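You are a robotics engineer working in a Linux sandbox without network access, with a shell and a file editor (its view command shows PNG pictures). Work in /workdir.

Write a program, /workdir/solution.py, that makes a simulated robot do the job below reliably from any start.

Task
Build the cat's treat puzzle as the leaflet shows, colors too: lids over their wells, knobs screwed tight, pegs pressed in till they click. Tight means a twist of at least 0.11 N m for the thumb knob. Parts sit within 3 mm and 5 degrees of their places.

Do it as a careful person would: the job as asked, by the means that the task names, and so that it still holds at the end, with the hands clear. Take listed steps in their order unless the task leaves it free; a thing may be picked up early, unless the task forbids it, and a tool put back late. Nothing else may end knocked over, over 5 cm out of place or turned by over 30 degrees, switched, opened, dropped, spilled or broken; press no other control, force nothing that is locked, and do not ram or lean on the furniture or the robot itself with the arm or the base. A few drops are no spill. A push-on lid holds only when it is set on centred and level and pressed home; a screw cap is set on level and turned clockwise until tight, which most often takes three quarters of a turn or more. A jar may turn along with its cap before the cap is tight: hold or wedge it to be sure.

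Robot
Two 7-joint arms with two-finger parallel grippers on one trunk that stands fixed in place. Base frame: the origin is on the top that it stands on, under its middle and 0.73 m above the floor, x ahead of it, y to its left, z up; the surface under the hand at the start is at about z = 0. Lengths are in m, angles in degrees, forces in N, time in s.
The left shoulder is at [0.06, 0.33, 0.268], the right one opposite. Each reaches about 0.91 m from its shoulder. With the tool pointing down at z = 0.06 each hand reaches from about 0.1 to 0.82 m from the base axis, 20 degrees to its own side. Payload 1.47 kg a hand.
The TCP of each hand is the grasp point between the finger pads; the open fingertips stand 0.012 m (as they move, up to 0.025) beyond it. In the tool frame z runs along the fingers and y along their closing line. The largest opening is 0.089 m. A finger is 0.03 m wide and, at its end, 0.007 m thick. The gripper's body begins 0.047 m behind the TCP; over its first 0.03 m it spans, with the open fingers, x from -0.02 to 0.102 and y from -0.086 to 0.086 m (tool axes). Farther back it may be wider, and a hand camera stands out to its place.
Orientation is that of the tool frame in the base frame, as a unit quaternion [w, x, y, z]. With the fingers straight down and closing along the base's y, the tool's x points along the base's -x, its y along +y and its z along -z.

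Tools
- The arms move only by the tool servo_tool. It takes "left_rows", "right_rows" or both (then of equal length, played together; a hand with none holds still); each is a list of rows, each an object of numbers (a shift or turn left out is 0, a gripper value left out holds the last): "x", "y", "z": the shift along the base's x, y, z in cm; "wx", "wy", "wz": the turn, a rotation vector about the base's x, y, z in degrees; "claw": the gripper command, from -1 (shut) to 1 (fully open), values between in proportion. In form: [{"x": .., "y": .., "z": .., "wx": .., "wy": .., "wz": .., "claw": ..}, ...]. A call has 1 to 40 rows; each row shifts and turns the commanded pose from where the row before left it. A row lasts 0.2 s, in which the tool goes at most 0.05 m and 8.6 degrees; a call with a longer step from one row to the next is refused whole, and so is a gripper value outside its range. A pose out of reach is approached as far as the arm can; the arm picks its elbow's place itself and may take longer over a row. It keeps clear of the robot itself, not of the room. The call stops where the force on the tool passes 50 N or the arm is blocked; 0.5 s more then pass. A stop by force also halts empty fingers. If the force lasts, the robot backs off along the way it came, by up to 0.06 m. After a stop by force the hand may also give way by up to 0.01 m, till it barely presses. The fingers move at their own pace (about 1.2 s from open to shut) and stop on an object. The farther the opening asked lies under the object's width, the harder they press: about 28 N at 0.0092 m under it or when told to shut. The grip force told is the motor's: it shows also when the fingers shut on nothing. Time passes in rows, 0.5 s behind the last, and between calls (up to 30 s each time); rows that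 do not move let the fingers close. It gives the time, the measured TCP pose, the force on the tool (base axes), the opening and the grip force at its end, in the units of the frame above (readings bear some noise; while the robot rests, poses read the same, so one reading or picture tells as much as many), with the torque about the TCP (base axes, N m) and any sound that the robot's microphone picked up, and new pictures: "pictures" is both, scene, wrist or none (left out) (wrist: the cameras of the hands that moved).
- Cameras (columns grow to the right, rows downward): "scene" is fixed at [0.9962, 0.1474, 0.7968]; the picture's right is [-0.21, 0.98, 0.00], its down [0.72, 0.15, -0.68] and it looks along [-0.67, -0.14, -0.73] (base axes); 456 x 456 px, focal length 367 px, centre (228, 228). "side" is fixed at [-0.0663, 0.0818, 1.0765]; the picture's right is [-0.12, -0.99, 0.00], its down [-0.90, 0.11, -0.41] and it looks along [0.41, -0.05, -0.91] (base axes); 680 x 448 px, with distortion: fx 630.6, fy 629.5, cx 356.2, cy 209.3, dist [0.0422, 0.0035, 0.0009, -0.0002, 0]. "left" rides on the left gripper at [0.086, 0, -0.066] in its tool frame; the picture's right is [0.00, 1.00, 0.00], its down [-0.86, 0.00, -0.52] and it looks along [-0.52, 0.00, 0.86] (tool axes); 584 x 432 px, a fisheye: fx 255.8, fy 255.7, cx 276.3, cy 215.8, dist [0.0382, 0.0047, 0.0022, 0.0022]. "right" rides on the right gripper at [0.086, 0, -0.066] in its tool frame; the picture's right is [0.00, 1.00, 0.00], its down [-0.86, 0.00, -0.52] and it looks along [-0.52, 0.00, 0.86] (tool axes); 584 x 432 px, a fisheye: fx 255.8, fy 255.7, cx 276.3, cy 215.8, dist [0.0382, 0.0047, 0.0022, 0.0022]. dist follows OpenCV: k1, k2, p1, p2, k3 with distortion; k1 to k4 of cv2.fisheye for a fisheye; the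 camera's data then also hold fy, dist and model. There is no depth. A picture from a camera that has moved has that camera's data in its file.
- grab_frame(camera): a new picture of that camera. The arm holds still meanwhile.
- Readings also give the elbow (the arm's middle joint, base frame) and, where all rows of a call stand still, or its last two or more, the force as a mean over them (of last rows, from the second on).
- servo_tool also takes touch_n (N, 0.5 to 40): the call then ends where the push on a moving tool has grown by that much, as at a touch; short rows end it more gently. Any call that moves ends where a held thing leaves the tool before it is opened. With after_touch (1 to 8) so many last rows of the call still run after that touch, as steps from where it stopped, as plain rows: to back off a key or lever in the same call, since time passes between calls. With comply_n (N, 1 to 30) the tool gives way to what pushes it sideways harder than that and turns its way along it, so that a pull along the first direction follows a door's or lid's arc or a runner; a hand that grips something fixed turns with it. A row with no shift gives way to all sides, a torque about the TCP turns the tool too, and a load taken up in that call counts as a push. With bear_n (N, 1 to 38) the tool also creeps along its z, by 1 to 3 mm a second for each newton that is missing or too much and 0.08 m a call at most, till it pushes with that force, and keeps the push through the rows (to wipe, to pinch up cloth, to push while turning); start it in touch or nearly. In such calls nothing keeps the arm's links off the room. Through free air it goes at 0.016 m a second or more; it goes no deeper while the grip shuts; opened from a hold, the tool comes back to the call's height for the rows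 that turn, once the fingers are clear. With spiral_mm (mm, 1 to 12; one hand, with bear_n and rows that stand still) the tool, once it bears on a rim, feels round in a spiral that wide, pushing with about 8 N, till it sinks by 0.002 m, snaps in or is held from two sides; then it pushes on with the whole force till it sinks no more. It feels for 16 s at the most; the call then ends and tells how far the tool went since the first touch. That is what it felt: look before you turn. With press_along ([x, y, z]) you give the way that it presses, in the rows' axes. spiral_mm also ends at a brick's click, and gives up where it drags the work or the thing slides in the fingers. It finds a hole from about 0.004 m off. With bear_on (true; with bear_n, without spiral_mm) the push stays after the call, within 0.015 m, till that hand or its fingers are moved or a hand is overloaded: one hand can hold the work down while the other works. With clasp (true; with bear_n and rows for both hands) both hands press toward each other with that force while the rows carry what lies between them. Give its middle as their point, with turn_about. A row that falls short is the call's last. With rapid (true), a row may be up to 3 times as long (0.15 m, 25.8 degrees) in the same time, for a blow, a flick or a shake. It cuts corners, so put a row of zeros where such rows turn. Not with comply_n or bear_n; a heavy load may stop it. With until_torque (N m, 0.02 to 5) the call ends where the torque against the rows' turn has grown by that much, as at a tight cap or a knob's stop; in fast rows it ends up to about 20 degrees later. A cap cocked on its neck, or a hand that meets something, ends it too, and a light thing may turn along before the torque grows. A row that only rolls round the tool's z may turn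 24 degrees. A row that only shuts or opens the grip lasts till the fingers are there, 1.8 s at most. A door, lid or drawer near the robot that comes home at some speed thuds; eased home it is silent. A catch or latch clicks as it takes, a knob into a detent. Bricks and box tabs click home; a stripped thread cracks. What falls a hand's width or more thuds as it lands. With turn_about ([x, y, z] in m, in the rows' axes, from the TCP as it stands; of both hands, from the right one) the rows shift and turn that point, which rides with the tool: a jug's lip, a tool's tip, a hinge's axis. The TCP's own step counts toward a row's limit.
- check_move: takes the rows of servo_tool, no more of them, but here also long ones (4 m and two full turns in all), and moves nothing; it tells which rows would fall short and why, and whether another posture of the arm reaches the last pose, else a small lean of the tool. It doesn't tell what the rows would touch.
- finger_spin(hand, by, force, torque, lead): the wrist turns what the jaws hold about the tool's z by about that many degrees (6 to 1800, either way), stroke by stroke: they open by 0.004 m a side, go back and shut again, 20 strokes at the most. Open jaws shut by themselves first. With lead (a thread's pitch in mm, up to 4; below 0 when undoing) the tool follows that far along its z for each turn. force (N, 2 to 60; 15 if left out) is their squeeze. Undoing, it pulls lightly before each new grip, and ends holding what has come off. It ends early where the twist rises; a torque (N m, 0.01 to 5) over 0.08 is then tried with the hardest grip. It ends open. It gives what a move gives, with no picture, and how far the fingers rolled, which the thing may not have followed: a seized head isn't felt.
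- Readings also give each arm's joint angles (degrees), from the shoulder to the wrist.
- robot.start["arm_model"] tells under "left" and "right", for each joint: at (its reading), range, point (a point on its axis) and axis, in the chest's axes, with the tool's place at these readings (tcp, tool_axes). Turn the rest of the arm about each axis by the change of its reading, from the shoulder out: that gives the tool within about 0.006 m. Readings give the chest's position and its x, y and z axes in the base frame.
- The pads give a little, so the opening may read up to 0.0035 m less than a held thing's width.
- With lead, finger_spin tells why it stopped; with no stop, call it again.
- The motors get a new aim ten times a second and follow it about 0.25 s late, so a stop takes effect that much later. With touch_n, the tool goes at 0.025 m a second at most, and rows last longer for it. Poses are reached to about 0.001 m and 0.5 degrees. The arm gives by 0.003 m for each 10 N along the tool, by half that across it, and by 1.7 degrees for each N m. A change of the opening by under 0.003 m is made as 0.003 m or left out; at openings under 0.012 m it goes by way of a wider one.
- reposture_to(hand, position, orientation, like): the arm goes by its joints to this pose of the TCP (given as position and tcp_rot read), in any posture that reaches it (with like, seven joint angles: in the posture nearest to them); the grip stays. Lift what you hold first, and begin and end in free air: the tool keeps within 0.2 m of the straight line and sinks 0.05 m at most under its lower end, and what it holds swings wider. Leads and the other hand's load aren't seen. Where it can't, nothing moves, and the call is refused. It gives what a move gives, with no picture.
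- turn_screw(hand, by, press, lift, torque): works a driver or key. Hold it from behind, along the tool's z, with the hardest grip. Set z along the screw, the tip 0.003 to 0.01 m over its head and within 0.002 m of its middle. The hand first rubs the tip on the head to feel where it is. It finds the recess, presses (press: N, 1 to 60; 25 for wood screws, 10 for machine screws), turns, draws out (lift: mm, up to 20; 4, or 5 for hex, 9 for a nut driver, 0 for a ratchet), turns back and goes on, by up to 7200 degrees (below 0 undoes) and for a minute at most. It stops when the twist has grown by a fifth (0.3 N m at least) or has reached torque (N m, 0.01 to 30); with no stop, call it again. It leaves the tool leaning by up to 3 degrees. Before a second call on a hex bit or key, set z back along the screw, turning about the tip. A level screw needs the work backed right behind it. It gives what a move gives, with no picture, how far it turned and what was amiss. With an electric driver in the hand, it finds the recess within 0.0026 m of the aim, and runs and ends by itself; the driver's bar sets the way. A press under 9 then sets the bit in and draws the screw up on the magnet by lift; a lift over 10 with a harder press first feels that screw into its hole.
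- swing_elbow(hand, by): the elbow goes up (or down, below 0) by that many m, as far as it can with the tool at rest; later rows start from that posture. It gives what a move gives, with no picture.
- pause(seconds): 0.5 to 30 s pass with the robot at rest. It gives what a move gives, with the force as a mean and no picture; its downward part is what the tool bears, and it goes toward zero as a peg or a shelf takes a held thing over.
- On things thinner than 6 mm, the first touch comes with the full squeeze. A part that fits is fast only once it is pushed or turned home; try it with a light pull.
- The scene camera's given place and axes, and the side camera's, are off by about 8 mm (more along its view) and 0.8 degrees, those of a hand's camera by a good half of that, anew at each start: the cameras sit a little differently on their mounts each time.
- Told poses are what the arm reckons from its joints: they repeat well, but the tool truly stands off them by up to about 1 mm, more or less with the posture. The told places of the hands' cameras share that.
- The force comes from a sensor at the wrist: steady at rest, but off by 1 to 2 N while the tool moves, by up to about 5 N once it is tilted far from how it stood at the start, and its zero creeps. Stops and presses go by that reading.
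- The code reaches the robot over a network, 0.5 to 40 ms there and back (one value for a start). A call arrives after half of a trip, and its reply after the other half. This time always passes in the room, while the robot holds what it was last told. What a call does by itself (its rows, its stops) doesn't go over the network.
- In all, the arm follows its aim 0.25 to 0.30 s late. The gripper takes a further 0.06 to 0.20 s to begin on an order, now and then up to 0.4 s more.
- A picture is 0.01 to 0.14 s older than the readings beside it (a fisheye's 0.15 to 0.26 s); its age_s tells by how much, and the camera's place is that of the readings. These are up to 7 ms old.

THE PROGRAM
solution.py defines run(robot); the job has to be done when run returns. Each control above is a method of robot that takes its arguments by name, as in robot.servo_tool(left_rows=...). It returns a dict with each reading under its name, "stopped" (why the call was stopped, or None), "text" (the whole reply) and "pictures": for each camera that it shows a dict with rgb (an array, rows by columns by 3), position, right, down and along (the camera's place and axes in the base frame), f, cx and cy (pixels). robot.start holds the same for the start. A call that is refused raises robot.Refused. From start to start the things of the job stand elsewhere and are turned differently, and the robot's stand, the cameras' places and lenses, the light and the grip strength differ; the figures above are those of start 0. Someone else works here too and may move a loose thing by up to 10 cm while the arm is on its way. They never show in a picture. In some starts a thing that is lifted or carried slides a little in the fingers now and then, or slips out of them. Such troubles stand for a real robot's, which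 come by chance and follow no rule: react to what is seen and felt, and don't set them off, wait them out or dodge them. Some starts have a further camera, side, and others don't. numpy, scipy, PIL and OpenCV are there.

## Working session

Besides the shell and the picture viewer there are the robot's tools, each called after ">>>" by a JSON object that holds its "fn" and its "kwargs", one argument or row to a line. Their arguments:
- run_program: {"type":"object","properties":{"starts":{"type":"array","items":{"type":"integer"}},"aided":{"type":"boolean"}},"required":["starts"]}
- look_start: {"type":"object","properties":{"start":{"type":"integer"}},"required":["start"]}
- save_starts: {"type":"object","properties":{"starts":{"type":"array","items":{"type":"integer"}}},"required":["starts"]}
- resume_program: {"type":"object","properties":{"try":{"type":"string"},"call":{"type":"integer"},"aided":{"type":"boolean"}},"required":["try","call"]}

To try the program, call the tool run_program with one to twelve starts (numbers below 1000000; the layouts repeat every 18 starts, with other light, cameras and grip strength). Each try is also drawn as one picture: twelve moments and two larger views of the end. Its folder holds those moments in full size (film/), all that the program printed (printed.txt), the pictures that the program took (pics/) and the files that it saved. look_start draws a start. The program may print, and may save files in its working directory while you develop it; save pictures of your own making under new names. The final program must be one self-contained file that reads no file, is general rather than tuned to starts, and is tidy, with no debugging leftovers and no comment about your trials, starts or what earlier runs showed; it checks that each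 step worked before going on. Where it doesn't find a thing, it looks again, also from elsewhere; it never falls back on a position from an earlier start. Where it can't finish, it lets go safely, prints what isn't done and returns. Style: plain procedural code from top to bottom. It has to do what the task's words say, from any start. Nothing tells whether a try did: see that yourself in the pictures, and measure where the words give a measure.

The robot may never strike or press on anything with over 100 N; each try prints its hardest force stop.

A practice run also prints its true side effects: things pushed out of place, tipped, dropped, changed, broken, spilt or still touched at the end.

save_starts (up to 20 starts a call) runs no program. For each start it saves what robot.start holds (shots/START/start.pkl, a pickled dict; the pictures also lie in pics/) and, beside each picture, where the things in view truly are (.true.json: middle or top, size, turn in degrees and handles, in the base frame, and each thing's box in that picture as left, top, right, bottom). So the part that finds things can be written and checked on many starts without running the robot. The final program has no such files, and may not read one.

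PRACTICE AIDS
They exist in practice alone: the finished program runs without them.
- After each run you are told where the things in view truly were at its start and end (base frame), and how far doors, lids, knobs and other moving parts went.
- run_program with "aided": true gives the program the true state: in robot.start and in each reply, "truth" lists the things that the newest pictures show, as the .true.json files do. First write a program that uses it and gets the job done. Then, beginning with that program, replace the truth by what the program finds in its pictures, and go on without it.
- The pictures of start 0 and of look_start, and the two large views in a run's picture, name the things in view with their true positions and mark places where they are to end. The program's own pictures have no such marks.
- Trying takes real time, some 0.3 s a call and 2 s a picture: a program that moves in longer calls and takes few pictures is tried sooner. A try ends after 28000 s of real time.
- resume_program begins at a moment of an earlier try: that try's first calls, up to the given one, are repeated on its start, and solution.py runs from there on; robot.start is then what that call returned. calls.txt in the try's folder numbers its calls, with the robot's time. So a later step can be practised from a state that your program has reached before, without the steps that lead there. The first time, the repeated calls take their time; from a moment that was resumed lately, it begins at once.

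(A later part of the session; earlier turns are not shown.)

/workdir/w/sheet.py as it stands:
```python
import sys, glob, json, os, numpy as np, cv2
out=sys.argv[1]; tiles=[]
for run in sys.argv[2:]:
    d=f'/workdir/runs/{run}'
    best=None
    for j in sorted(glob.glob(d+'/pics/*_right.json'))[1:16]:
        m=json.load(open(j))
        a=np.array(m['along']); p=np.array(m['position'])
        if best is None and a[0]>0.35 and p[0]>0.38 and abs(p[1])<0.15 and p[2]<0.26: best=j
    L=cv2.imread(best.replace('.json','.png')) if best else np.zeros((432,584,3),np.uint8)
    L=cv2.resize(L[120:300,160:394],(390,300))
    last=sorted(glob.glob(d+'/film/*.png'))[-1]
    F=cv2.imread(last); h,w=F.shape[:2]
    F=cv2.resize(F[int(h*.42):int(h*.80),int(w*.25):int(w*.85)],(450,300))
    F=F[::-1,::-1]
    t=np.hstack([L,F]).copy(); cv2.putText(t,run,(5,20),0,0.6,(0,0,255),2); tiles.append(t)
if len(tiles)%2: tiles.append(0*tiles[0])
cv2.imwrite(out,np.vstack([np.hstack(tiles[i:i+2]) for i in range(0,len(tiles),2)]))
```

>>> {"fn": "run_program", "kwargs": {
  "starts": [4006,4013,4014,4015,4016,4017]
}}

```text
start 4006: the program ran to its end; ended at 1291 s after 622 calls; force stops 0; side effects: none; picture: runs/050_start4006/film.png
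truly, at the start (base frame, m): treat cup middle [0.189, 0.264, 0.028], turned 174.0 degrees; treat cup middle [0.236, 0.399, 0.028], turned -20.0 degrees; treat cup middle [0.15, 0.071, 0.028], turned -23.0 degrees; swivel lid middle [0.315, -0.242, 0.015], turned 162.0 degrees; swivel lid middle [0.357, -0.325, 0.015], turned 41.0 degrees; forked post middle [0.425, 0.3, 0.059], turned -90.0 degrees; forked post middle [0.425, 0.23, 0.059], turned -90.0 degrees; tipping drum middle [0.347, 0.301, 0.045], turned -90.0 degrees; tall peg middle [0.473, 0.078, 0.018], turned 47.0 degrees; short peg middle [0.521, -0.336, 0.009], turned 14.0 degrees; short peg middle [0.486, -0.253, 0.018], turned 129.0 degrees; tall peg middle [0.517, -0.464, 0.009], turned -72.0 degrees; thumb knob middle [0.179, -0.199, 0.019], turned -164.0 degrees; thumb knob middle [0.235, -0.335, 0.019], turned 149.0 degrees; treat puzzle leaflet middle [0.607, 0.0, 0.133], turned -90.0 degrees; puzzle base middle [0.315, 0.0, 0.033], turned -90.0 degrees
truly, at the end (base frame, m): treat cup middle [0.252, 0.1, 0.039], turned 84.0 degrees; treat cup middle [0.253, 0.019, 0.039], turned -40.0 degrees; treat cup middle [0.252, -0.061, 0.039], turned -76.0 degrees; swivel lid middle [0.317, 0.097, 0.04], turned -90.0 degrees; swivel lid middle [0.317, 0.001, 0.04], turned -90.0 degrees; forked post middle [0.383, 0.112, 0.07], turned -90.0 degrees; forked post middle [0.382, 0.031, 0.07], turned -90.0 degrees; tipping drum middle [0.383, 0.072, 0.096], turned -90.0 degrees; tall peg middle [0.386, -0.04, 0.056], turned 167.0 degrees; short peg middle [0.355, -0.08, 0.047], turned 44.0 degrees; short peg middle [0.387, -0.12, 0.047], turned -109.0 degrees; tall peg middle [0.319, -0.12, 0.056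], turned -117.0 degrees; thumb knob middle [0.316, 0.122, 0.057], turned 159.0 degrees; thumb knob middle [0.316, 0.025, 0.057], turned -113.0 degrees; address label middle [0.19, 0.51, 0.077], turned -90.0 degrees; label feeder middle [0.216, 0.51, 0.04], turned -90.0 degrees

start 4013: the program ran to its end; ended at 1196 s after 589 calls; force stops 0; side effects: none; picture: runs/050_start4013/film.png
truly, at the start (base frame, m): treat cup middle [0.212, 0.23, 0.028], turned 18.0 degrees; treat cup middle [0.229, 0.408, 0.026], turned -113.0 degrees; treat cup middle [0.201, 0.149, 0.028], turned -33.0 degrees; swivel lid middle [0.346, -0.228, 0.015], turned -69.0 degrees; swivel lid middle [0.418, -0.365, 0.015], turned -154.0 degrees; forked post middle [0.475, 0.3, 0.059], turned -90.0 degrees; forked post middle [0.475, 0.23, 0.059], turned -90.0 degrees; tipping drum middle [0.327, 0.261, 0.045], turned 141.0 degrees; tall peg middle [0.493, -0.009, 0.018], turned -175.0 degrees; short peg middle [0.439, -0.278, 0.018], turned 170.0 degrees; short peg middle [0.53, -0.285, 0.018], turned 107.0 degrees; tall peg middle [0.524, -0.382, 0.018], turned 96.0 degrees; thumb knob middle [0.191, -0.086, 0.019], turned 36.0 degrees; thumb knob middle [0.299, -0.372, 0.019], turned 46.0 degrees; puzzle base middle [0.365, 0.0, 0.033], turned -90.0 degrees; blue project board middle [0.36, 0.0, 0.013], turned -90.0 degrees
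truly, at the end (base frame, m): treat cup middle [0.302, 0.098, 0.039], turned -15.0 degrees; treat cup middle [0.303, 0.02, 0.039], turned 141.0 degrees; treat cup middle [0.302, -0.06, 0.039], turned 3.0 degrees; swivel lid middle [0.367, 0.097, 0.04], turned -90.0 degrees; swivel lid middle [0.367, 0.001, 0.04], turned -90.0 degrees; forked post middle [0.432, 0.032, 0.07], turned -90.0 degrees; forked post middle [0.433, 0.112, 0.07], turned -90.0 degrees; tipping drum middle [0.433, 0.072, 0.096], turned 90.0 degrees; tall peg middle [0.37, -0.12, 0.056], turned -112.0 degrees; short peg middle [0.405, -0.08, 0.047], turned -157.0 degrees; short peg middle [0.437, -0.12, 0.047], turned -109.0 degrees; tall peg middle [0.437, -0.04, 0.056], turned -155.0 degrees; thumb knob middle [0.366, 0.122, 0.057], turned 4.0 degrees; thumb knob middle [0.366, 0.025, 0.057], turned 40.0 degrees; address label middle [0.24, 0.51, 0.077], turned -90.0 degrees; label feeder middle [0.266, 0.51, 0.04], turned -90.0 degrees

start 4014: the program ran to its end; ended at 1268 s after 618 calls; force stops 0; side effects: none; picture: runs/050_start4014/film.png
truly, at the start (base frame, m): treat cup middle [0.206, 0.254, 0.028], turned 70.0 degrees; treat cup middle [0.206, 0.095, 0.028], turned -101.0 degrees; treat cup middle [0.253, 0.356, 0.028], turned 134.0 degrees; swivel lid middle [0.554, -0.324, 0.013], turned 61.0 degrees; swivel lid middle [0.361, -0.35, 0.015], turned 167.0 degrees; forked post middle [0.475, 0.35, 0.059], turned -90.0 degrees; forked post middle [0.475, 0.28, 0.059], turned -90.0 degrees; tipping drum middle [0.326, 0.447, 0.045], turned -176.0 degrees; tall peg middle [0.491, -0.097, 0.018], turned 125.0 degrees; short peg middle [0.339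, -0.218, 0.018], turned 51.0 degrees; short peg middle [0.429, -0.347, 0.018], turned -114.0 degrees; tall peg middle [0.377, -0.247, 0.018], turned 86.0 degrees; thumb knob middle [0.22, -0.133, 0.019], turned 33.0 degrees; thumb knob middle [0.213, -0.246, 0.019], turned 65.0 degrees; puzzle base middle [0.365, 0.05, 0.033], turned -90.0 degrees; blue project board middle [0.36, 0.05, 0.013], turned -90.0 degrees
truly, at the end (base frame, m): treat cup middle [0.303, 0.149, 0.039], turned 26.0 degrees; treat cup middle [0.303, 0.07, 0.039], turned -130.0 degrees; treat cup middle [0.303, -0.01, 0.039], turned 134.0 degrees; swivel lid middle [0.367, 0.051, 0.04], turned -91.0 degrees; swivel lid middle [0.367, 0.148, 0.04], turned -90.0 degrees; forked post middle [0.433, 0.082, 0.07], turned -90.0 degrees; forked post middle [0.433, 0.162, 0.07], turned -90.0 degrees; tipping drum middle [0.433, 0.123, 0.096], turned 90.0 degrees; tall peg middle [0.437, 0.01, 0.056], turned -175.0 degrees; short peg middle [0.405, -0.03, 0.047], turned -123.0 degrees; short peg middle [0.437, -0.07, 0.047], turned -149.0 degrees; tall peg middle [0.37, -0.07, 0.056], turned -115.0 degrees; thumb knob middle [0.367, 0.172, 0.057], turned 36.0 degrees; thumb knob middle [0.367, 0.075, 0.057], turned 98.0 degrees; red shorts middle [0.303, -0.529, 0.034], its own corners (two of the hem, then the upper outer ends) [[0.258, -0.519, 0.001], [0.267, -0.648, 0.001], [0.371, -0.648, 0.005], [0.397, -0.499, 0.002]], the middle of its top edge [0.324, -0.605, 0.001], 18% lying open; address label middle [0.24, 0.56, 0.077], turned -90.0 degrees

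start 4015: the program ran to its end; ended at 1324 s after 626 calls; force stops 0; side effects: none; picture: runs/050_start4015/film.png
truly, at the start (base frame, m): treat cup middle [0.142, 0.159, 0.028], turned 174.0 degrees; treat cup middle [0.198, 0.327, 0.028], turned 10.0 degrees; treat cup middle [0.171, 0.082, 0.028], turned -59.0 degrees; swivel lid middle [0.325, -0.229, 0.015], turned -90.0 degrees; swivel lid middle [0.366, -0.413, 0.013], turned -96.0 degrees; forked post middle [0.425, 0.3, 0.059], turned -90.0 degrees; forked post middle [0.425, 0.23, 0.059], turned -90.0 degrees; tipping drum middle [0.346, 0.368, 0.045], turned -21.0 degrees; tall peg middle [0.405, -0.177, 0.018], turned 117.0 degrees; short peg middle [0.55, -0.325, 0.009], turned -155.0 degrees; short peg middle [0.283, -0.304, 0.018], turned 155.0 degrees; tall peg middle [0.371, -0.33, 0.018], turned 124.0 degrees; thumb knob middle [0.263, -0.24, 0.019], turned -49.0 degrees; thumb knob middle [0.22, -0.394, 0.019], turned 23.0 degrees; treat puzzle leaflet middle [0.607, 0.0, 0.133], turned -90.0 degrees; puzzle base middle [0.315, 0.0, 0.033], turned -90.0 degrees
truly, at the end (base frame, m): treat cup middle [0.252, 0.1, 0.039], turned 104.0 degrees; treat cup middle [0.254, 0.019, 0.039], turned -78.0 degrees; treat cup middle [0.253, -0.06, 0.039], turned -45.0 degrees; swivel lid middle [0.318, 0.098, 0.04], turned -90.0 degrees; swivel lid middle [0.318, 0.001, 0.04], turned -90.0 degrees; forked post middle [0.383, 0.032, 0.07], turned -90.0 degrees; forked post middle [0.383, 0.112, 0.07], turned -90.0 degrees; tipping drum middle [0.383, 0.073, 0.096], turned -90.0 degrees; tall peg middle [0.32, -0.12, 0.056], turned -90.0 degrees; short peg middle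 [0.355, -0.08, 0.047], turned -97.0 degrees; short peg middle [0.387, -0.12, 0.047], turned -127.0 degrees; tall peg middle [0.387, -0.04, 0.056], turned -79.0 degrees; thumb knob middle [0.317, 0.122, 0.057], turned 29.0 degrees; thumb knob middle [0.317, 0.025, 0.057], turned 118.0 degrees; address label middle [0.19, 0.51, 0.077], turned -90.0 degrees; label feeder middle [0.216, 0.51, 0.04], turned -90.0 degrees

start 4016: the program ran to its end; ended at 1178 s after 547 calls; force stops 0; side effects: none; picture: runs/050_start4016/film.png
truly, at the start (base frame, m): treat cup middle [0.227, 0.038, 0.028], turned 95.0 degrees; treat cup middle [0.29, 0.334, 0.028], turned -114.0 degrees; treat cup middle [0.218, 0.162, 0.028], turned -143.0 degrees; swivel lid middle [0.5, -0.358, 0.012], turned 172.0 degrees; swivel lid middle [0.374, -0.351, 0.015], turned 136.0 degrees; forked post middle [0.475, 0.35, 0.059], turned -90.0 degrees; forked post middle [0.475, 0.28, 0.059], turned -90.0 degrees; tipping drum middle [0.439, 0.426, 0.045], turned 179.0 degrees; tall peg middle [0.495, -0.003, 0.018], turned 155.0 degrees; short peg middle [0.517, -0.221, 0.018], turned 133.0 degrees; short peg middle [0.36, -0.278, 0.018], turned 142.0 degrees; tall peg middle [0.526, -0.283, 0.018], turned -178.0 degrees; thumb knob middle [0.195, -0.035, 0.019], turned 93.0 degrees; thumb knob middle [0.237, -0.294, 0.019], turned -18.0 degrees; treat puzzle leaflet middle [0.657, 0.05, 0.133], turned -90.0 degrees; puzzle base middle [0.365, 0.05, 0.033], turned -90.0 degrees
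truly, at the end (base frame, m): treat cup middle [0.302, 0.15, 0.039], turned 83.0 degrees; treat cup middle [0.302, 0.07, 0.039], turned -110.0 degrees; treat cup middle [0.303, -0.01, 0.039], turned -123.0 degrees; swivel lid middle [0.367, 0.051, 0.04], turned -89.0 degrees; swivel lid middle [0.366, 0.148, 0.04], turned -90.0 degrees; forked post middle [0.432, 0.162, 0.07], turned -90.0 degrees; forked post middle [0.432, 0.082, 0.07], turned -90.0 degrees; tipping drum middle [0.433, 0.121, 0.096], turned 90.0 degrees; tall peg middle [0.438, 0.011, 0.056], turned -171.0 degrees; short peg middle [0.405, -0.03, 0.047], turned 159.0 degrees; short peg middle [0.437, -0.07, 0.047], turned -125.0 degrees; tall peg middle [0.37, -0.07, 0.055], turned -148.0 degrees; thumb knob middle [0.367, 0.172, 0.057], turned 35.0 degrees; thumb knob middle [0.367, 0.075, 0.057], turned -38.0 degrees; red shorts middle [0.303, -0.529, 0.034], its own corners (two of the hem, then the upper outer ends) [[0.258, -0.519, 0.001], [0.267, -0.648, 0.001], [0.371, -0.648, 0.005], [0.397, -0.499, 0.002]], the middle of its top edge [0.324, -0.605, 0.001], 18% lying open; address label middle [0.24, 0.56, 0.077], turned -90.0 degrees

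start 4017: the program ran to its end; ended at 1382 s after 689 calls; force stops 0; side effects: none; picture: runs/050_start4017/film.png
truly, at the start (base frame, m): treat cup middle [0.209, 0.199, 0.028], turned -17.0 degrees; treat cup middle [0.236, 0.43, 0.028], turned 69.0 degrees; treat cup middle [0.212, 0.075, 0.028], turned -155.0 degrees; swivel lid middle [0.395, -0.2, 0.015], turned 45.0 degrees; swivel lid middle [0.397, -0.343, 0.015], turned 60.0 degrees; forked post middle [0.475, 0.35, 0.059], turned -90.0 degrees; forked post middle [0.475, 0.28, 0.059], turned -90.0 degrees; tipping drum middle [0.506, 0.429, 0.045], turned 128.0 degrees; tall peg middle [0.496, -0.046, 0.018], turned -145.0 degrees; short peg middle [0.537, -0.229, 0.018], turned 90.0 degrees; short peg middle [0.559, -0.325, 0.009], turned 103.0 degrees; tall peg middle [0.483, -0.346, 0.018], turned -103.0 degrees; thumb knob middle [0.197, -0.218, 0.019], turned -45.0 degrees; thumb knob middle [0.321, -0.316, 0.019], turned 148.0 degrees; puzzle base middle [0.365, 0.05, 0.033], turned -90.0 degrees; blue project board middle [0.36, 0.05, 0.013], turned -90.0 degrees
truly, at the end (base frame, m): treat cup middle [0.303, 0.149, 0.039], turned -19.0 degrees; treat cup middle [0.303, 0.071, 0.039], turned 12.0 degrees; treat cup middle [0.303, -0.01, 0.039], turned 180.0 degrees; swivel lid middle [0.367, 0.051, 0.04], turned -89.0 degrees; swivel lid middle [0.368, 0.148, 0.04], turned -90.0 degrees; forked post middle [0.434, 0.082, 0.07], turned -90.0 degrees; forked post middle [0.434, 0.161, 0.07], turned -90.0 degrees; tipping drum middle [0.433, 0.122, 0.096], turned 90.0 degrees; tall peg middle [0.437, 0.01, 0.056], turned -105.0 degrees; short peg middle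 [0.437, -0.07, 0.047], turned -142.0 degrees; short peg middle [0.405, -0.03, 0.047], turned -142.0 degrees; tall peg middle [0.37, -0.07, 0.056], turned 178.0 degrees; thumb knob middle [0.367, 0.075, 0.057], turned -55.0 degrees; thumb knob middle [0.367, 0.172, 0.057], turned -157.0 degrees; address label middle [0.24, 0.56, 0.077], turned -90.0 degrees; red shorts middle [0.303, -0.529, 0.034], its own corners (two of the hem, then the upper outer ends) [[0.258, -0.519, 0.001], [0.267, -0.648, 0.001], [0.371, -0.648, 0.005], [0.397, -0.499, 0.002]], the middle of its top edge [0.324, -0.605, 0.001], 18% lying open
```

```bash
cd /workdir/w && python3 sheet.py sheet049.png 049_start{2029,4000,4001,4002,4003,4004}; python3 sheet.py sheet050.png 050_start40{06,13,14,15,16,17}; echo "printed:"; cat /workdir/runs/049_*/printed.txt /workdir/runs/050_*/printed.txt | head; cmp /workdir/solution.py /workdir/runs/050_start4017/solution.py && echo same; python3 - <<'EOF'
import glob,json,numpy as np,os
for d in sorted(glob.glob('/workdir/runs/049_*')+glob.glob('/workdir/runs/050_*')):
    calls=[l.split() for l in open(d+'/calls.txt')]
    out=[]
    for j in sorted(glob.glob(d+'/pics/*t.json')):
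        n=int(os.path.basename(j).split('_')[0])
        if n==0: continue
        m=json.load(open(j)); a=np.array(m['along']); p=np.array(m['position'])
        for z in (0,0.009,0.026,0.034):
            dist=(z-p[2])/a[2]
            tilt=np.degrees(np.arccos(-a[2]))
            if n>75 and abs(dist-0.24)<0.005 and (abs(tilt-6.2)<1.5 or abs(tilt-21.2)<1.5):
                out.append((n,np.round(p+dist*a,2)[:2].tolist())); break
    print(d[-9:],len(calls),'spins',sum(c[-1]=='finger_spin' for c in calls),out)
EOF
```

```text
printed:
same
start2029 665 spins 6 []
start4000 677 spins 6 []
start4001 675 spins 6 [(129, [0.43, -0.29]), (132, [0.43, -0.29])]
start4002 655 spins 6 []
start4003 672 spins 6 []
start4004 675 spins 6 []
start4006 622 spins 6 [(79, [0.41, -0.2])]
start4013 589 spins 6 [(89, [0.42, -0.37]), (93, [0.42, -0.37])]
start4014 618 spins 6 []
start4015 626 spins 6 []
start4016 547 spins 6 []
start4017 689 spins 6 [(639, [0.44, 0.19]), (642, [0.44, 0.19])]
```

View /workdir/w/sheet049.png

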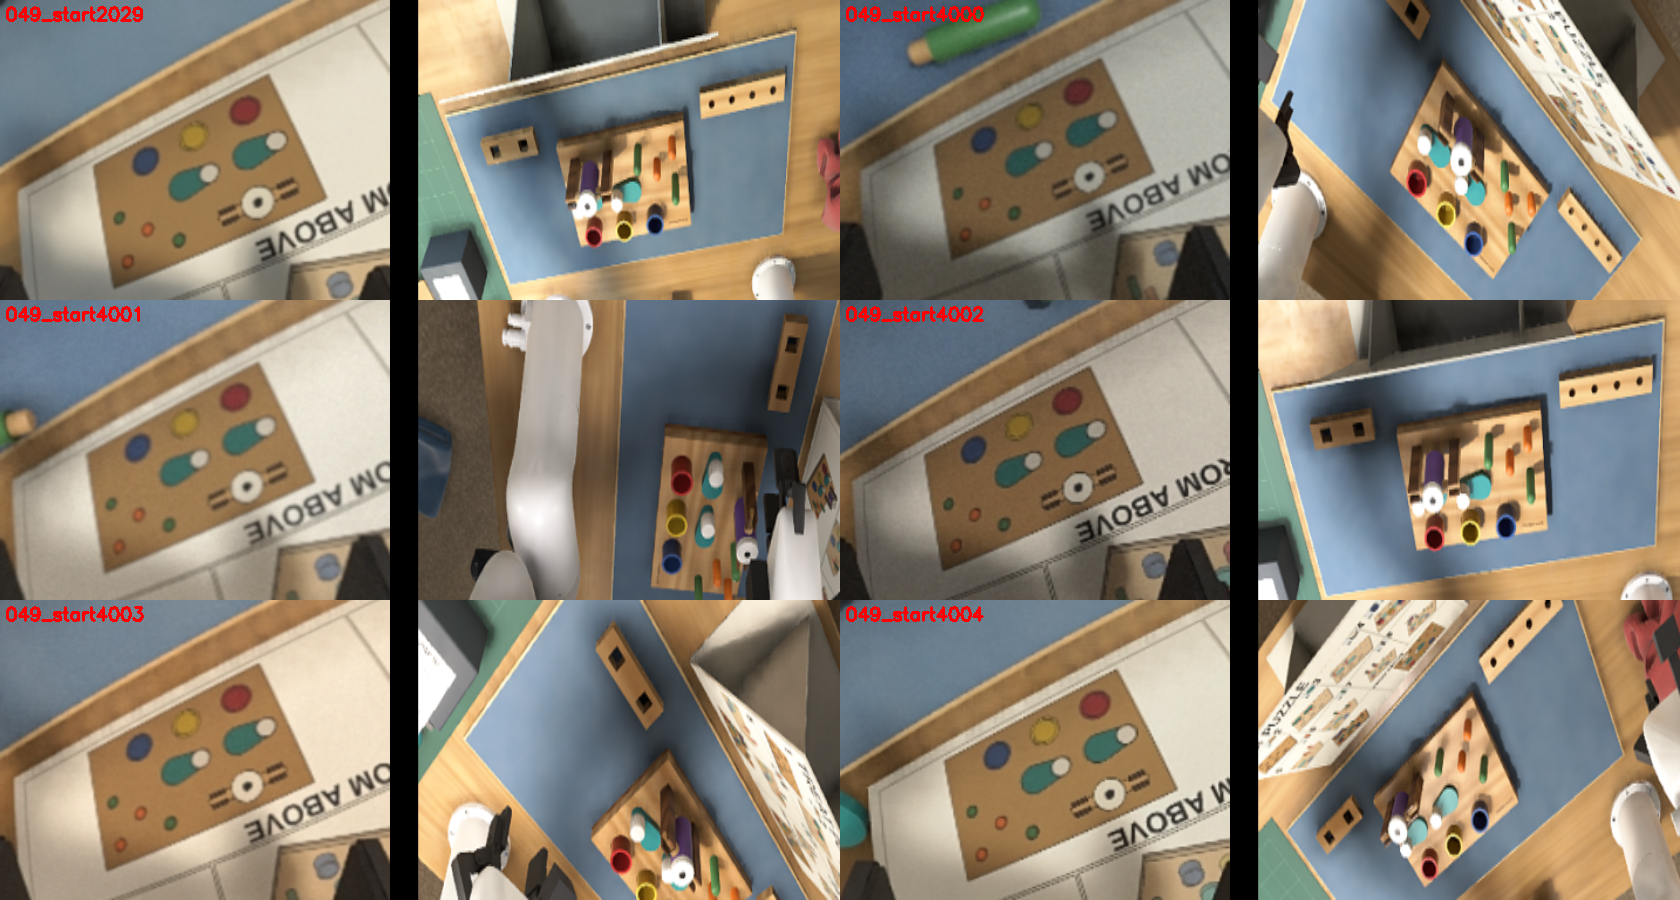

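View /workdir/w/sheet050.png

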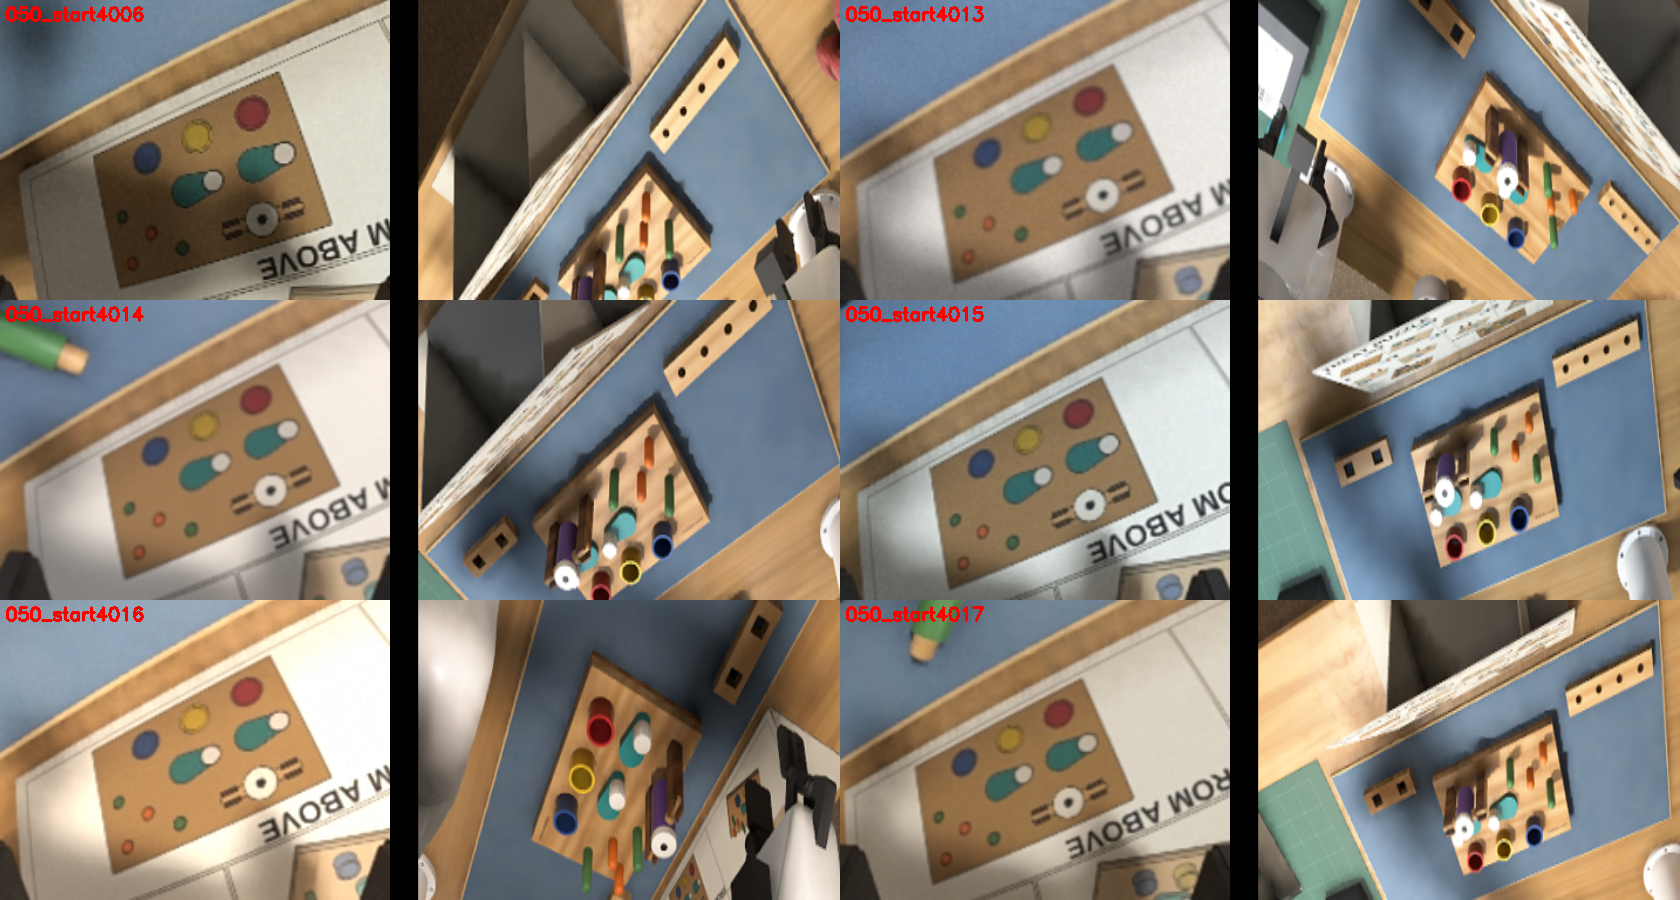

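```bash
cd /workdir/w && cmp /workdir/solution.py final_v9.py && echo same && cat strip.py && python3 strip.py strip_c.png 049_start4001:118:142 050_start4013:78:102 050_start4017:600:689
```

```text
same
import sys, glob, os, numpy as np, cv2
out=sys.argv[1]; rows=[]
for spec in sys.argv[2:]:
    run,a,b=spec.split(':'); t=[]
    for p in sorted(glob.glob(f'/workdir/runs/{run}/pics/*t.png')):
        n=int(os.path.basename(p).split('_')[0])
        if int(a)<=n<=int(b):
            im=cv2.resize(cv2.imread(p)[100:400,126:426],(250,250)); cv2.putText(im,run[-4:]+' '+os.path.basename(p)[:-4],(3,16),0,0.55,(0,0,255),2); t.append(im)
    while len(t)%7: t.append(0*t[0])
    rows+=[np.hstack(t[i:i+7]) for i in range(0,len(t),7)]
cv2.imwrite(out,np.vstack(rows))
```

View /workdir/w/strip_c.png

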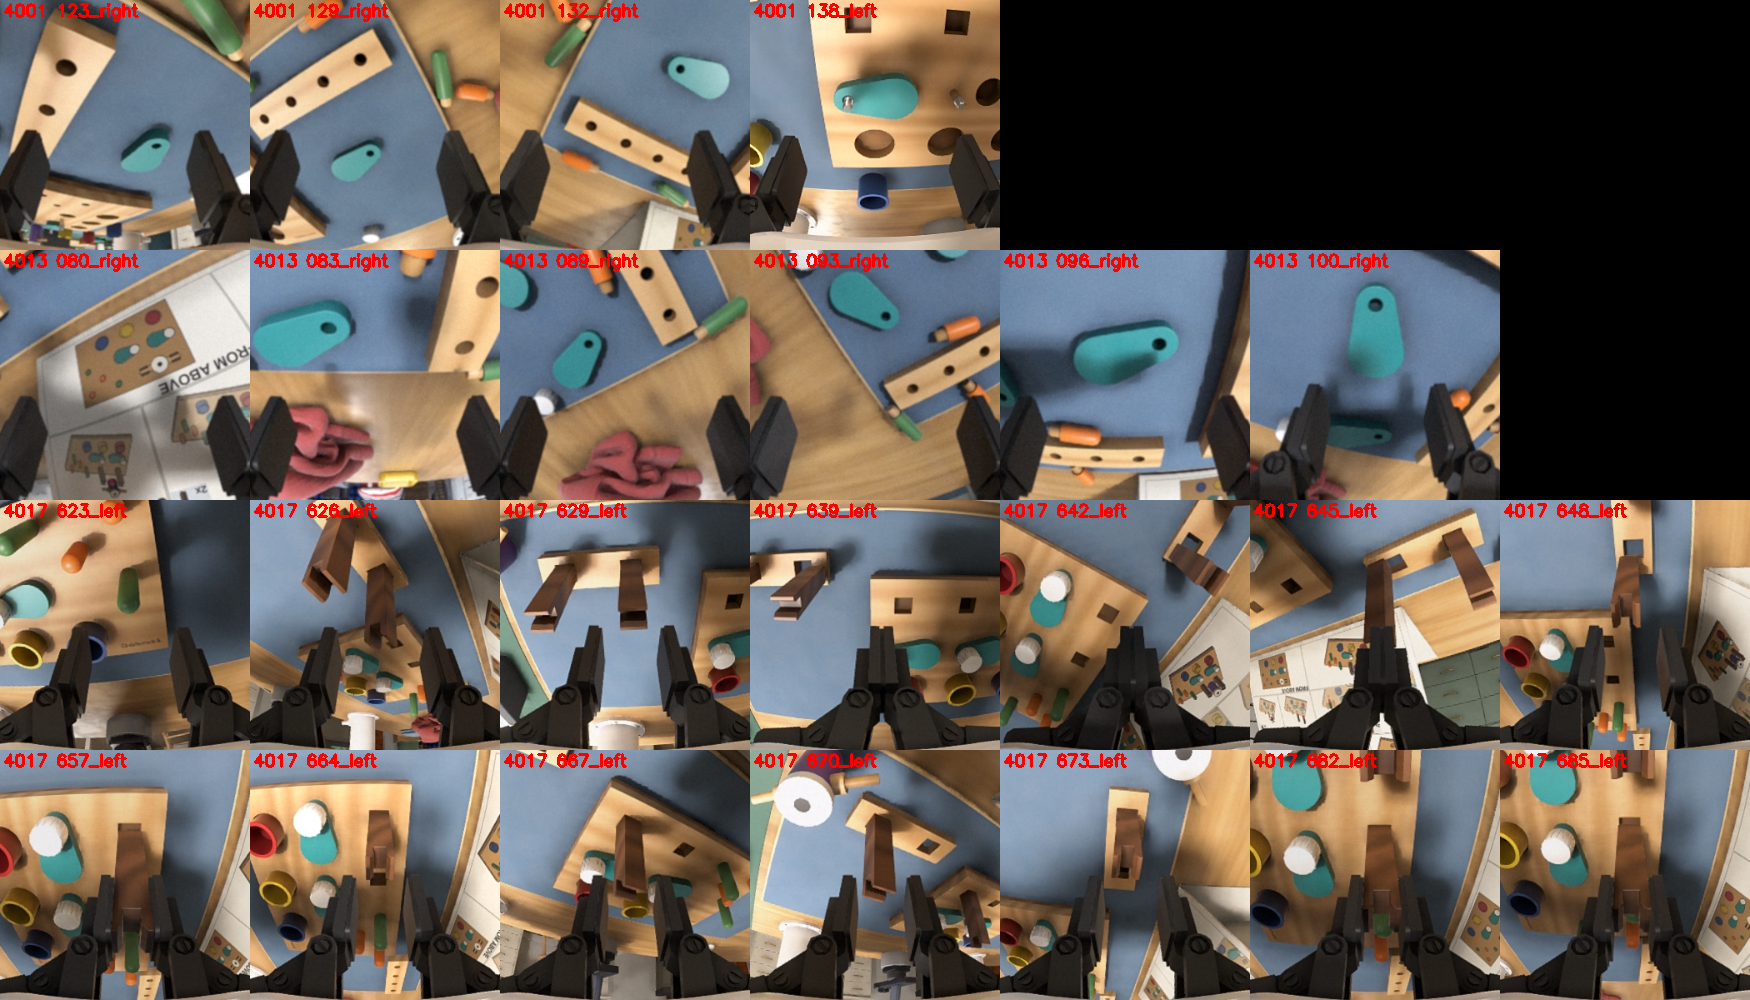

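```bash
cd /workdir/runs && ls -d 049_* 050_* && ls 050_start4017 && sed -n 625,660p 050_start4017/calls.txt | cut -c1-260; for d in 049_* 050_*; do echo "== $d: calls $(wc -l < $d/calls.txt); printed: $(wc -c < $d/printed.txt)"; grep -n -i -E "left the|slip|lost|thud|fell|drop" $d/calls.txt | cut -c1-200 | head -8; done
```

```text
049_start2029
049_start4000
049_start4001
049_start4002
049_start4003
049_start4004
050_start4006
050_start4013
050_start4014
050_start4015
050_start4016
050_start4017
calls.txt
film
film.png
pics
printed.txt
solution.py
625 1294.0 s grab_frame
626 1295.3 s servo_tool
627 1296.1 s servo_tool
628 1296.8 s servo_tool
629 1300.0 s servo_tool
630 1301.3 s servo_tool
631 1302.9 s servo_tool
632 1308.2 s servo_tool
633 1309.3 s pause
634 1309.3 s grab_frame
635 1311.4 s servo_tool
636 1312.5 s pause
637 1312.5 s grab_frame
638 1313.7 s servo_tool
639 1314.4 s servo_tool
640 1315.2 s servo_tool
641 1316.3 s servo_tool
642 1317.1 s servo_tool
643 1317.8 s servo_tool
644 1318.6 s servo_tool
645 1319.3 s servo_tool
646 1320.1 s servo_tool
647 1320.9 s servo_tool
648 1321.6 s servo_tool
649 1322.8 s servo_tool
650 1323.9 s servo_tool
651 1325.5 s servo_tool
652 1326.6 s pause
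653 1326.6 s grab_frame
654 1329.5 s servo_tool
655 1330.6 s pause
656 1330.6 s grab_frame
657 1334.0 s servo_tool
658 1335.1 s pause
659 1335.1 s grab_frame
660 1340.1 s servo_tool
== 049_start2029: calls 665; printed: 0
== 049_start4000: calls 677; printed: 0
== 049_start4001: calls 675; printed: 0
== 049_start4002: calls 655; printed: 0
== 049_start4003: calls 672; printed: 0
== 049_start4004: calls 675; printed: 0
== 050_start4006: calls 622; printed: 0
== 050_start4013: calls 589; printed: 0
== 050_start4014: calls 618; printed: 0
== 050_start4015: calls 626; printed: 0
== 050_start4016: calls 547; printed: 0
== 050_start4017: calls 689; printed: 0
```

```bash
cd /workdir && wc -l solution.py && grep -n -E "^def " solution.py | tr '\n' ';' | cut -c1-6000; ls w | tr '\n' ' '
```

```text
2305 solution.py
89:def unit(v):;93:def turn(*degrees):;98:def turn_between(first, second):;103:def turn_apart(first, second):;108:def close_to(first, second, shift, rotation):;112:def heading(v):;116:def angle_between(first, second):;120:def turn_onto(first, second):;125:def wrapped(angle, period=360.0):;129:def pointing(yaw, pitch=0.0):;134:def plumbed(tool):;139:def yaw_of(tool):;143:def placed(pose, points):;147:def chained(outer, inner):;151:def inverse(pose):;155:def shifted(pose, by):;159:def swivelled(pose, pivot, yaw):;164:def nudged(pose, change):;169:def ring(radius, z=0.0, count=36, centre=(0.0, 0.0)):;174:def box_points(low, high, spacing):;183:def middle_of_points(points):;187:def lathe(*profile):;192:def rod(radius, start, end, z):;197:def fingertip(opening):;202:def hand_boxes(opening):;243:def peg_kind(length, colour, waists):;314:def command(name, **arguments):;323:def reading(hand, name):;327:def tool_pose(hand):;332:def opening_of(hand):;336:def claw_for(opening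):;340:def arm_at(hand, joints):;353:def joint_room(hand, joints):;359:def joints_for(hand, pose, seed):;374:def easy_joints(hand, pose):;386:def as_row(shift, rotation):;390:def rows_through(poses, step=0.03, swing=7.0, ease=True):;401:def play(hand, rows, **options):;410:def move(hand, *poses, step=0.03, swing=7.0, opening=None, **options):;417:def settle(hand, pose):;424:def near(hand, pose, shift=0.004, rotation=2.0):;428:def backed(pose, distance):;433:def set_opening(hand, opening):;437:def push(hand, force):;453:def raise_elbow(hand):;461:def winding(hand, start, end):;475:def as_view(hand, picture):;481:def mounted(view, mount):;487:def shoot(hand):;492:def fisheye_gain(view, angle):;496:def pixels_of(view, points):;504:def rays_of(view, pixels):;513:def points_at_height(view, pixels, z):;518:def paint_hull(mask, view, points, value=1):;525:def open_pixels(view, margin=3, parts=()):;541:def sampled(image, pixels):;550:def edges_near(image, pixels, normals, reach):;562:def looking_at(target, distance, yaw, pitch):;570:def rim_of(centre, half, shape):;582:def rims_of(plate):;589:def wood_at(plate, xy):;597:def red_of(view):;604:def detail_of(image, weight, blur=6):;610:def match_plate(view, plate, centre, span, yaws, heights):;635:def rim_edges(view, pose, rims, reach, usable):;648:def rim_errors(view, pose, edges):;653:def fit_rims(views, pose, rims, usable, reaches, stiffness):;668:def fit_mount(hand, sightings):;680:def sight_base(view):;691:def solid(pose, centre, half, is_round=False):;696:def distance_to(body, points):;706:def ground():;713:def leaflet_pose():;717:def leaflet_solids(niche=0.0):;724:def uprights():;735:def racks():;740:def solids_of(part):;744:def obstacles(*ignored, niche=0.0):;752:def hand_solids(tool, opening):;756:def surroundings(hand, *ignored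):;768:def hand_points(opening):;774:def clearance(points, bodies, enough=0.05):;785:def moving_points(hand, opening=None):;796:def along(poses, step=0.02, swing=10.0):;805:def route(hand, goal, opening):;831:def go(hand, goal, opening=None):;842:def travel(hand, goal, opening=None):;850:def posture_room(hand, pose):;856:def effort(hand, pose):;862:def park(hand):;875:def hidden_from(position, target, bodies):;880:def viewpoints(hand, target, distance, ignored=(), pitches=(-20, 0, 15), apart_from=None):;898:def find_base(views):;908:def calibrate(hand):;931:def find_board(hand):;949:def begin(robot):;963:def mat_pixels(view):;972:def tints_of(view):;1002:def crosses(body, origin, points):;1017:def screens_for(view, part):;1030:def in_sight(view, points, screens):;1039:def contour_of(view, part, screens):;1062:def edge_profiles(view, part, screens, offsets):;1079:def common_shift(normals, trust, offsets):;1090:def contour_edges(view, part, screens, reach):;1107:def middle_of(part):;1111:def apart(first, second):;1115:def fitted(part, views, reaches=(8, 5, 3, 2), slack=(0.02, 0.02, 0.02, 30, 30, 30), axes=(UPRIGHT, UPRIGHT)):;1149:def turned(part, rotation):;1155:def score_of(fit):;1159:def best_fit(part, views):;1175:def levelled(kind, rotation):;1184:def resting(kind, rotation, spot):;1190:def fitted_across(part, view, axes, slack=(0.003, 0.003, 0.3, 0.3, 0.3)):;1202:def share_seen(view, part):;1209:def floor_under(point):;1215:def leans_at(point):;1224:def paint_body(mask, view, part, value=1):;1229:def overlap(view, part, mask, usable):;1239:def guesses_at(view, pixel, kind, colour, rest, yaws):;1252:def varied(guesses, count):;1261:def in_work_area(point):;1266:def merit(part):;1270:def candidates_in(view, kind, colour, fallen):;1306:def loose_parts(kind, colour):;1310:def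 forget(part):;1314:def missing(kind, colour):;1320:def convincing(fit):;1324:def take_stock(views, fallen=False):;1349:def doubt(part):;1355:def notice(view, but):;1365:def look_at(hand, target, distance, **options):;1374:def tour(hand):;1381:def survey():;1401:def plan_colours(view, leaflet):;1419:def read_leaflet(hand):;1438:def step_for(kind, xy, z, engage, stop=0.0, colour=None, after=()):;1445:def steps_for(cup_colours, peg_kinds):;1464:def grasp_at(rotation, tip, width, use, cost, down=-UP):;1469:def grasps_from_above(shape):;1483:def slanting_grasps(shape, way, slant):;1493:def grasps_on_head(shape):;1501:def pad_cover(shape, rotation, tip):;1508:def grasps_when_lying(shape, down):;1537:def grasps_of(part):;1544:def room_to_grasp(tool, width, gap, floors, bodies):;1557:def best_grasp(hand, part, step, like=None, within=180):;1592:def seatings(hand, part, step, opening):;1608:def follow(hand):;1615:def holding(hand):;1624:def let_go(hand, gap=0.004):;1632:def lift(hand, height):;1649:def close_on(hand, part, grasp):;1669:def at_rest(part):;1675:def confirmed(part, views):;1689:def pick(hand, part, step, grasp):;1719:def free_places(hand):;1745:def grasp_when_put(hand, part, pose, step):;1750:def handy_places(hand, step):;1762:def put_down(hand, step):;1779:def measure_grip(hand, view):;1807:def taking_grasp(part):;1815:def meetings(giver, grasp):;1834:def foot_first(part, view, 
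a.out a.py b.py ba.py base.py c.out cal0.pkl cal_all.pkl data0.pkl data12.pkl data5.pkl dev_collect.py dev_e1.py dev_e2.py dev_e3.py dev_e4.py dev_e5.py dev_goals.py dev_k.py dev_log.py dev_post.py dev_r8.py dev_r8b.py dev_r9.py dev_res.py dr.sh e1.py e10.py e11.py e12.py e13.py e14.py e15.py e16.py e17.py e18.py e19.py e2.py e20.py e21.py e22.py e23.py e24.py e25.py e26.py e27.py e28.py e29.py e3.py e30.py e31.py e32.py e33.py e34.py e4.py e5.py ed.py ev.sh final_v8.py final_v9.py fing.pkl geo.py grips.py inhand.pkl inhand0.pkl inhand1.pkl kin.py lg.sh lib.py mk.sh mont.py o1 o2 pv.py sets.py shapefit.py sheet.py sheet046.png sheet046b.png sheet047.png sheet049.png sheet050.png slid.pkl src src_v1 src_v2 src_v3 src_v4 src_v5 src_v6 src_v7 src_v8 src_v9 strip.py strip_a.png strip_b.png strip_c.png t1.py t10.py t100.py t101.py t102.py t103.out t103.py t104.py t105.py t106.py t107.py t108.py t109.py t11.py t110.py t12.py t13.py t14.py t15.py t2.py t20.py t21.py t22.py t23.py t24.py t25.py t26.py t27.py t28.py t29.py t3.py t30.py t31.py t32.py t33.py t4.py t40.py t41.py t42.py t43.py t44.py t45.py t46.py t47.py t48.py t49.py t5.py t50.py t51.py t52.py t53.py t54.py t55.py t56.py t57.py t58.py t59.py t6.py t60.py t61.py t62.py t63.py t64.py t65.py t66.py t67.py t7.py t70.py t71.py t72.py t73.py t74.py t75.py t76.py t77.py t78.py t79.py t8.py t80.py t81.py t82.py t83.py t84.py t85.py t86.py t87.py t88.py t89.py t9.py t90.py t91.py t92.py t93.py t94.py t95.py t96.py t97.py t98.py t99.py v.png v0.png v101.png v104.png v110.png v12.png v2.png v5.png v_cup.png v_drum.png v_knob.png v_lid.png v_post.png vs.pkl wide0.pkl wide1.pkl 
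```

```bash
cd /workdir/w && cat > t111.py <<'EOF'
import glob, os, numpy as np, cv2
ref=cv2.imread('/workdir/runs/050_start4017/pics/639_left.png')
hits=[]
for d in sorted(glob.glob('/workdir/runs/049_*')+glob.glob('/workdir/runs/050_*')):
    out=[]
    for p in sorted(glob.glob(d+'/pics/*t.png')):
        im=cv2.imread(p)
        g=im.max(axis=2)
        # the strip between the finger tips is dark only when they are shut
        a=g[265:320,264:289]
        if (a<85).mean()>0.93 and (im[265:320,264:289].astype(int).max(2)-im[265:320,264:289].astype(int).min(2)).mean()<18:
            out.append(os.path.basename(p)[:-4]); hits.append((d,p))
    print(os.path.basename(d),out)
t=[]
for d,p in hits[:56]:
    im=cv2.resize(cv2.imread(p)[60:400,106:446],(220,220)); cv2.putText(im,d[-4:]+' '+os.path.basename(p)[:-4],(3,16),0,0.5,(0,0,255),2); t.append(im)
while len(t)%8: t.append(0*t[0])
cv2.imwrite('shut_views.png',np.vstack([np.hstack(t[i:i+8]) for i in range(0,len(t),8)]))
EOF
python3 t111.py; head -3 /workdir/runs/050_start4017/calls.txt; cmp /workdir/solution.py /workdir/runs/050_start4017/solution.py && echo identical
```

```text
049_start2029 ['357_left', '490_left', '630_left']
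049_start4000 ['617_left', '634_left', '637_left', '640_left', '643_left']
049_start4001 ['392_left', '452_left', '455_left', '668_left']
049_start4002 ['433_left', '515_right']
049_start4003 ['294_left', '457_right', '508_left']
049_start4004 ['332_left', '435_left', '512_right', '587_right', '641_left', '668_left']
050_start4006 ['148_right', '166_right', '351_left', '416_left', '474_left']
050_start4013 ['305_left', '370_left', '443_right']
050_start4014 ['429_right', '468_right', '524_right', '540_left']
050_start4015 ['340_left', '565_left', '591_left']
050_start4016 ['357_left', '425_right', '561_left']
050_start4017 ['372_left', '596_left', '639_left', '642_left', '645_left', '673_left']
1 3.7 s swing_elbow
2 10.1 s servo_tool
3 12.0 s servo_tool
identical
```

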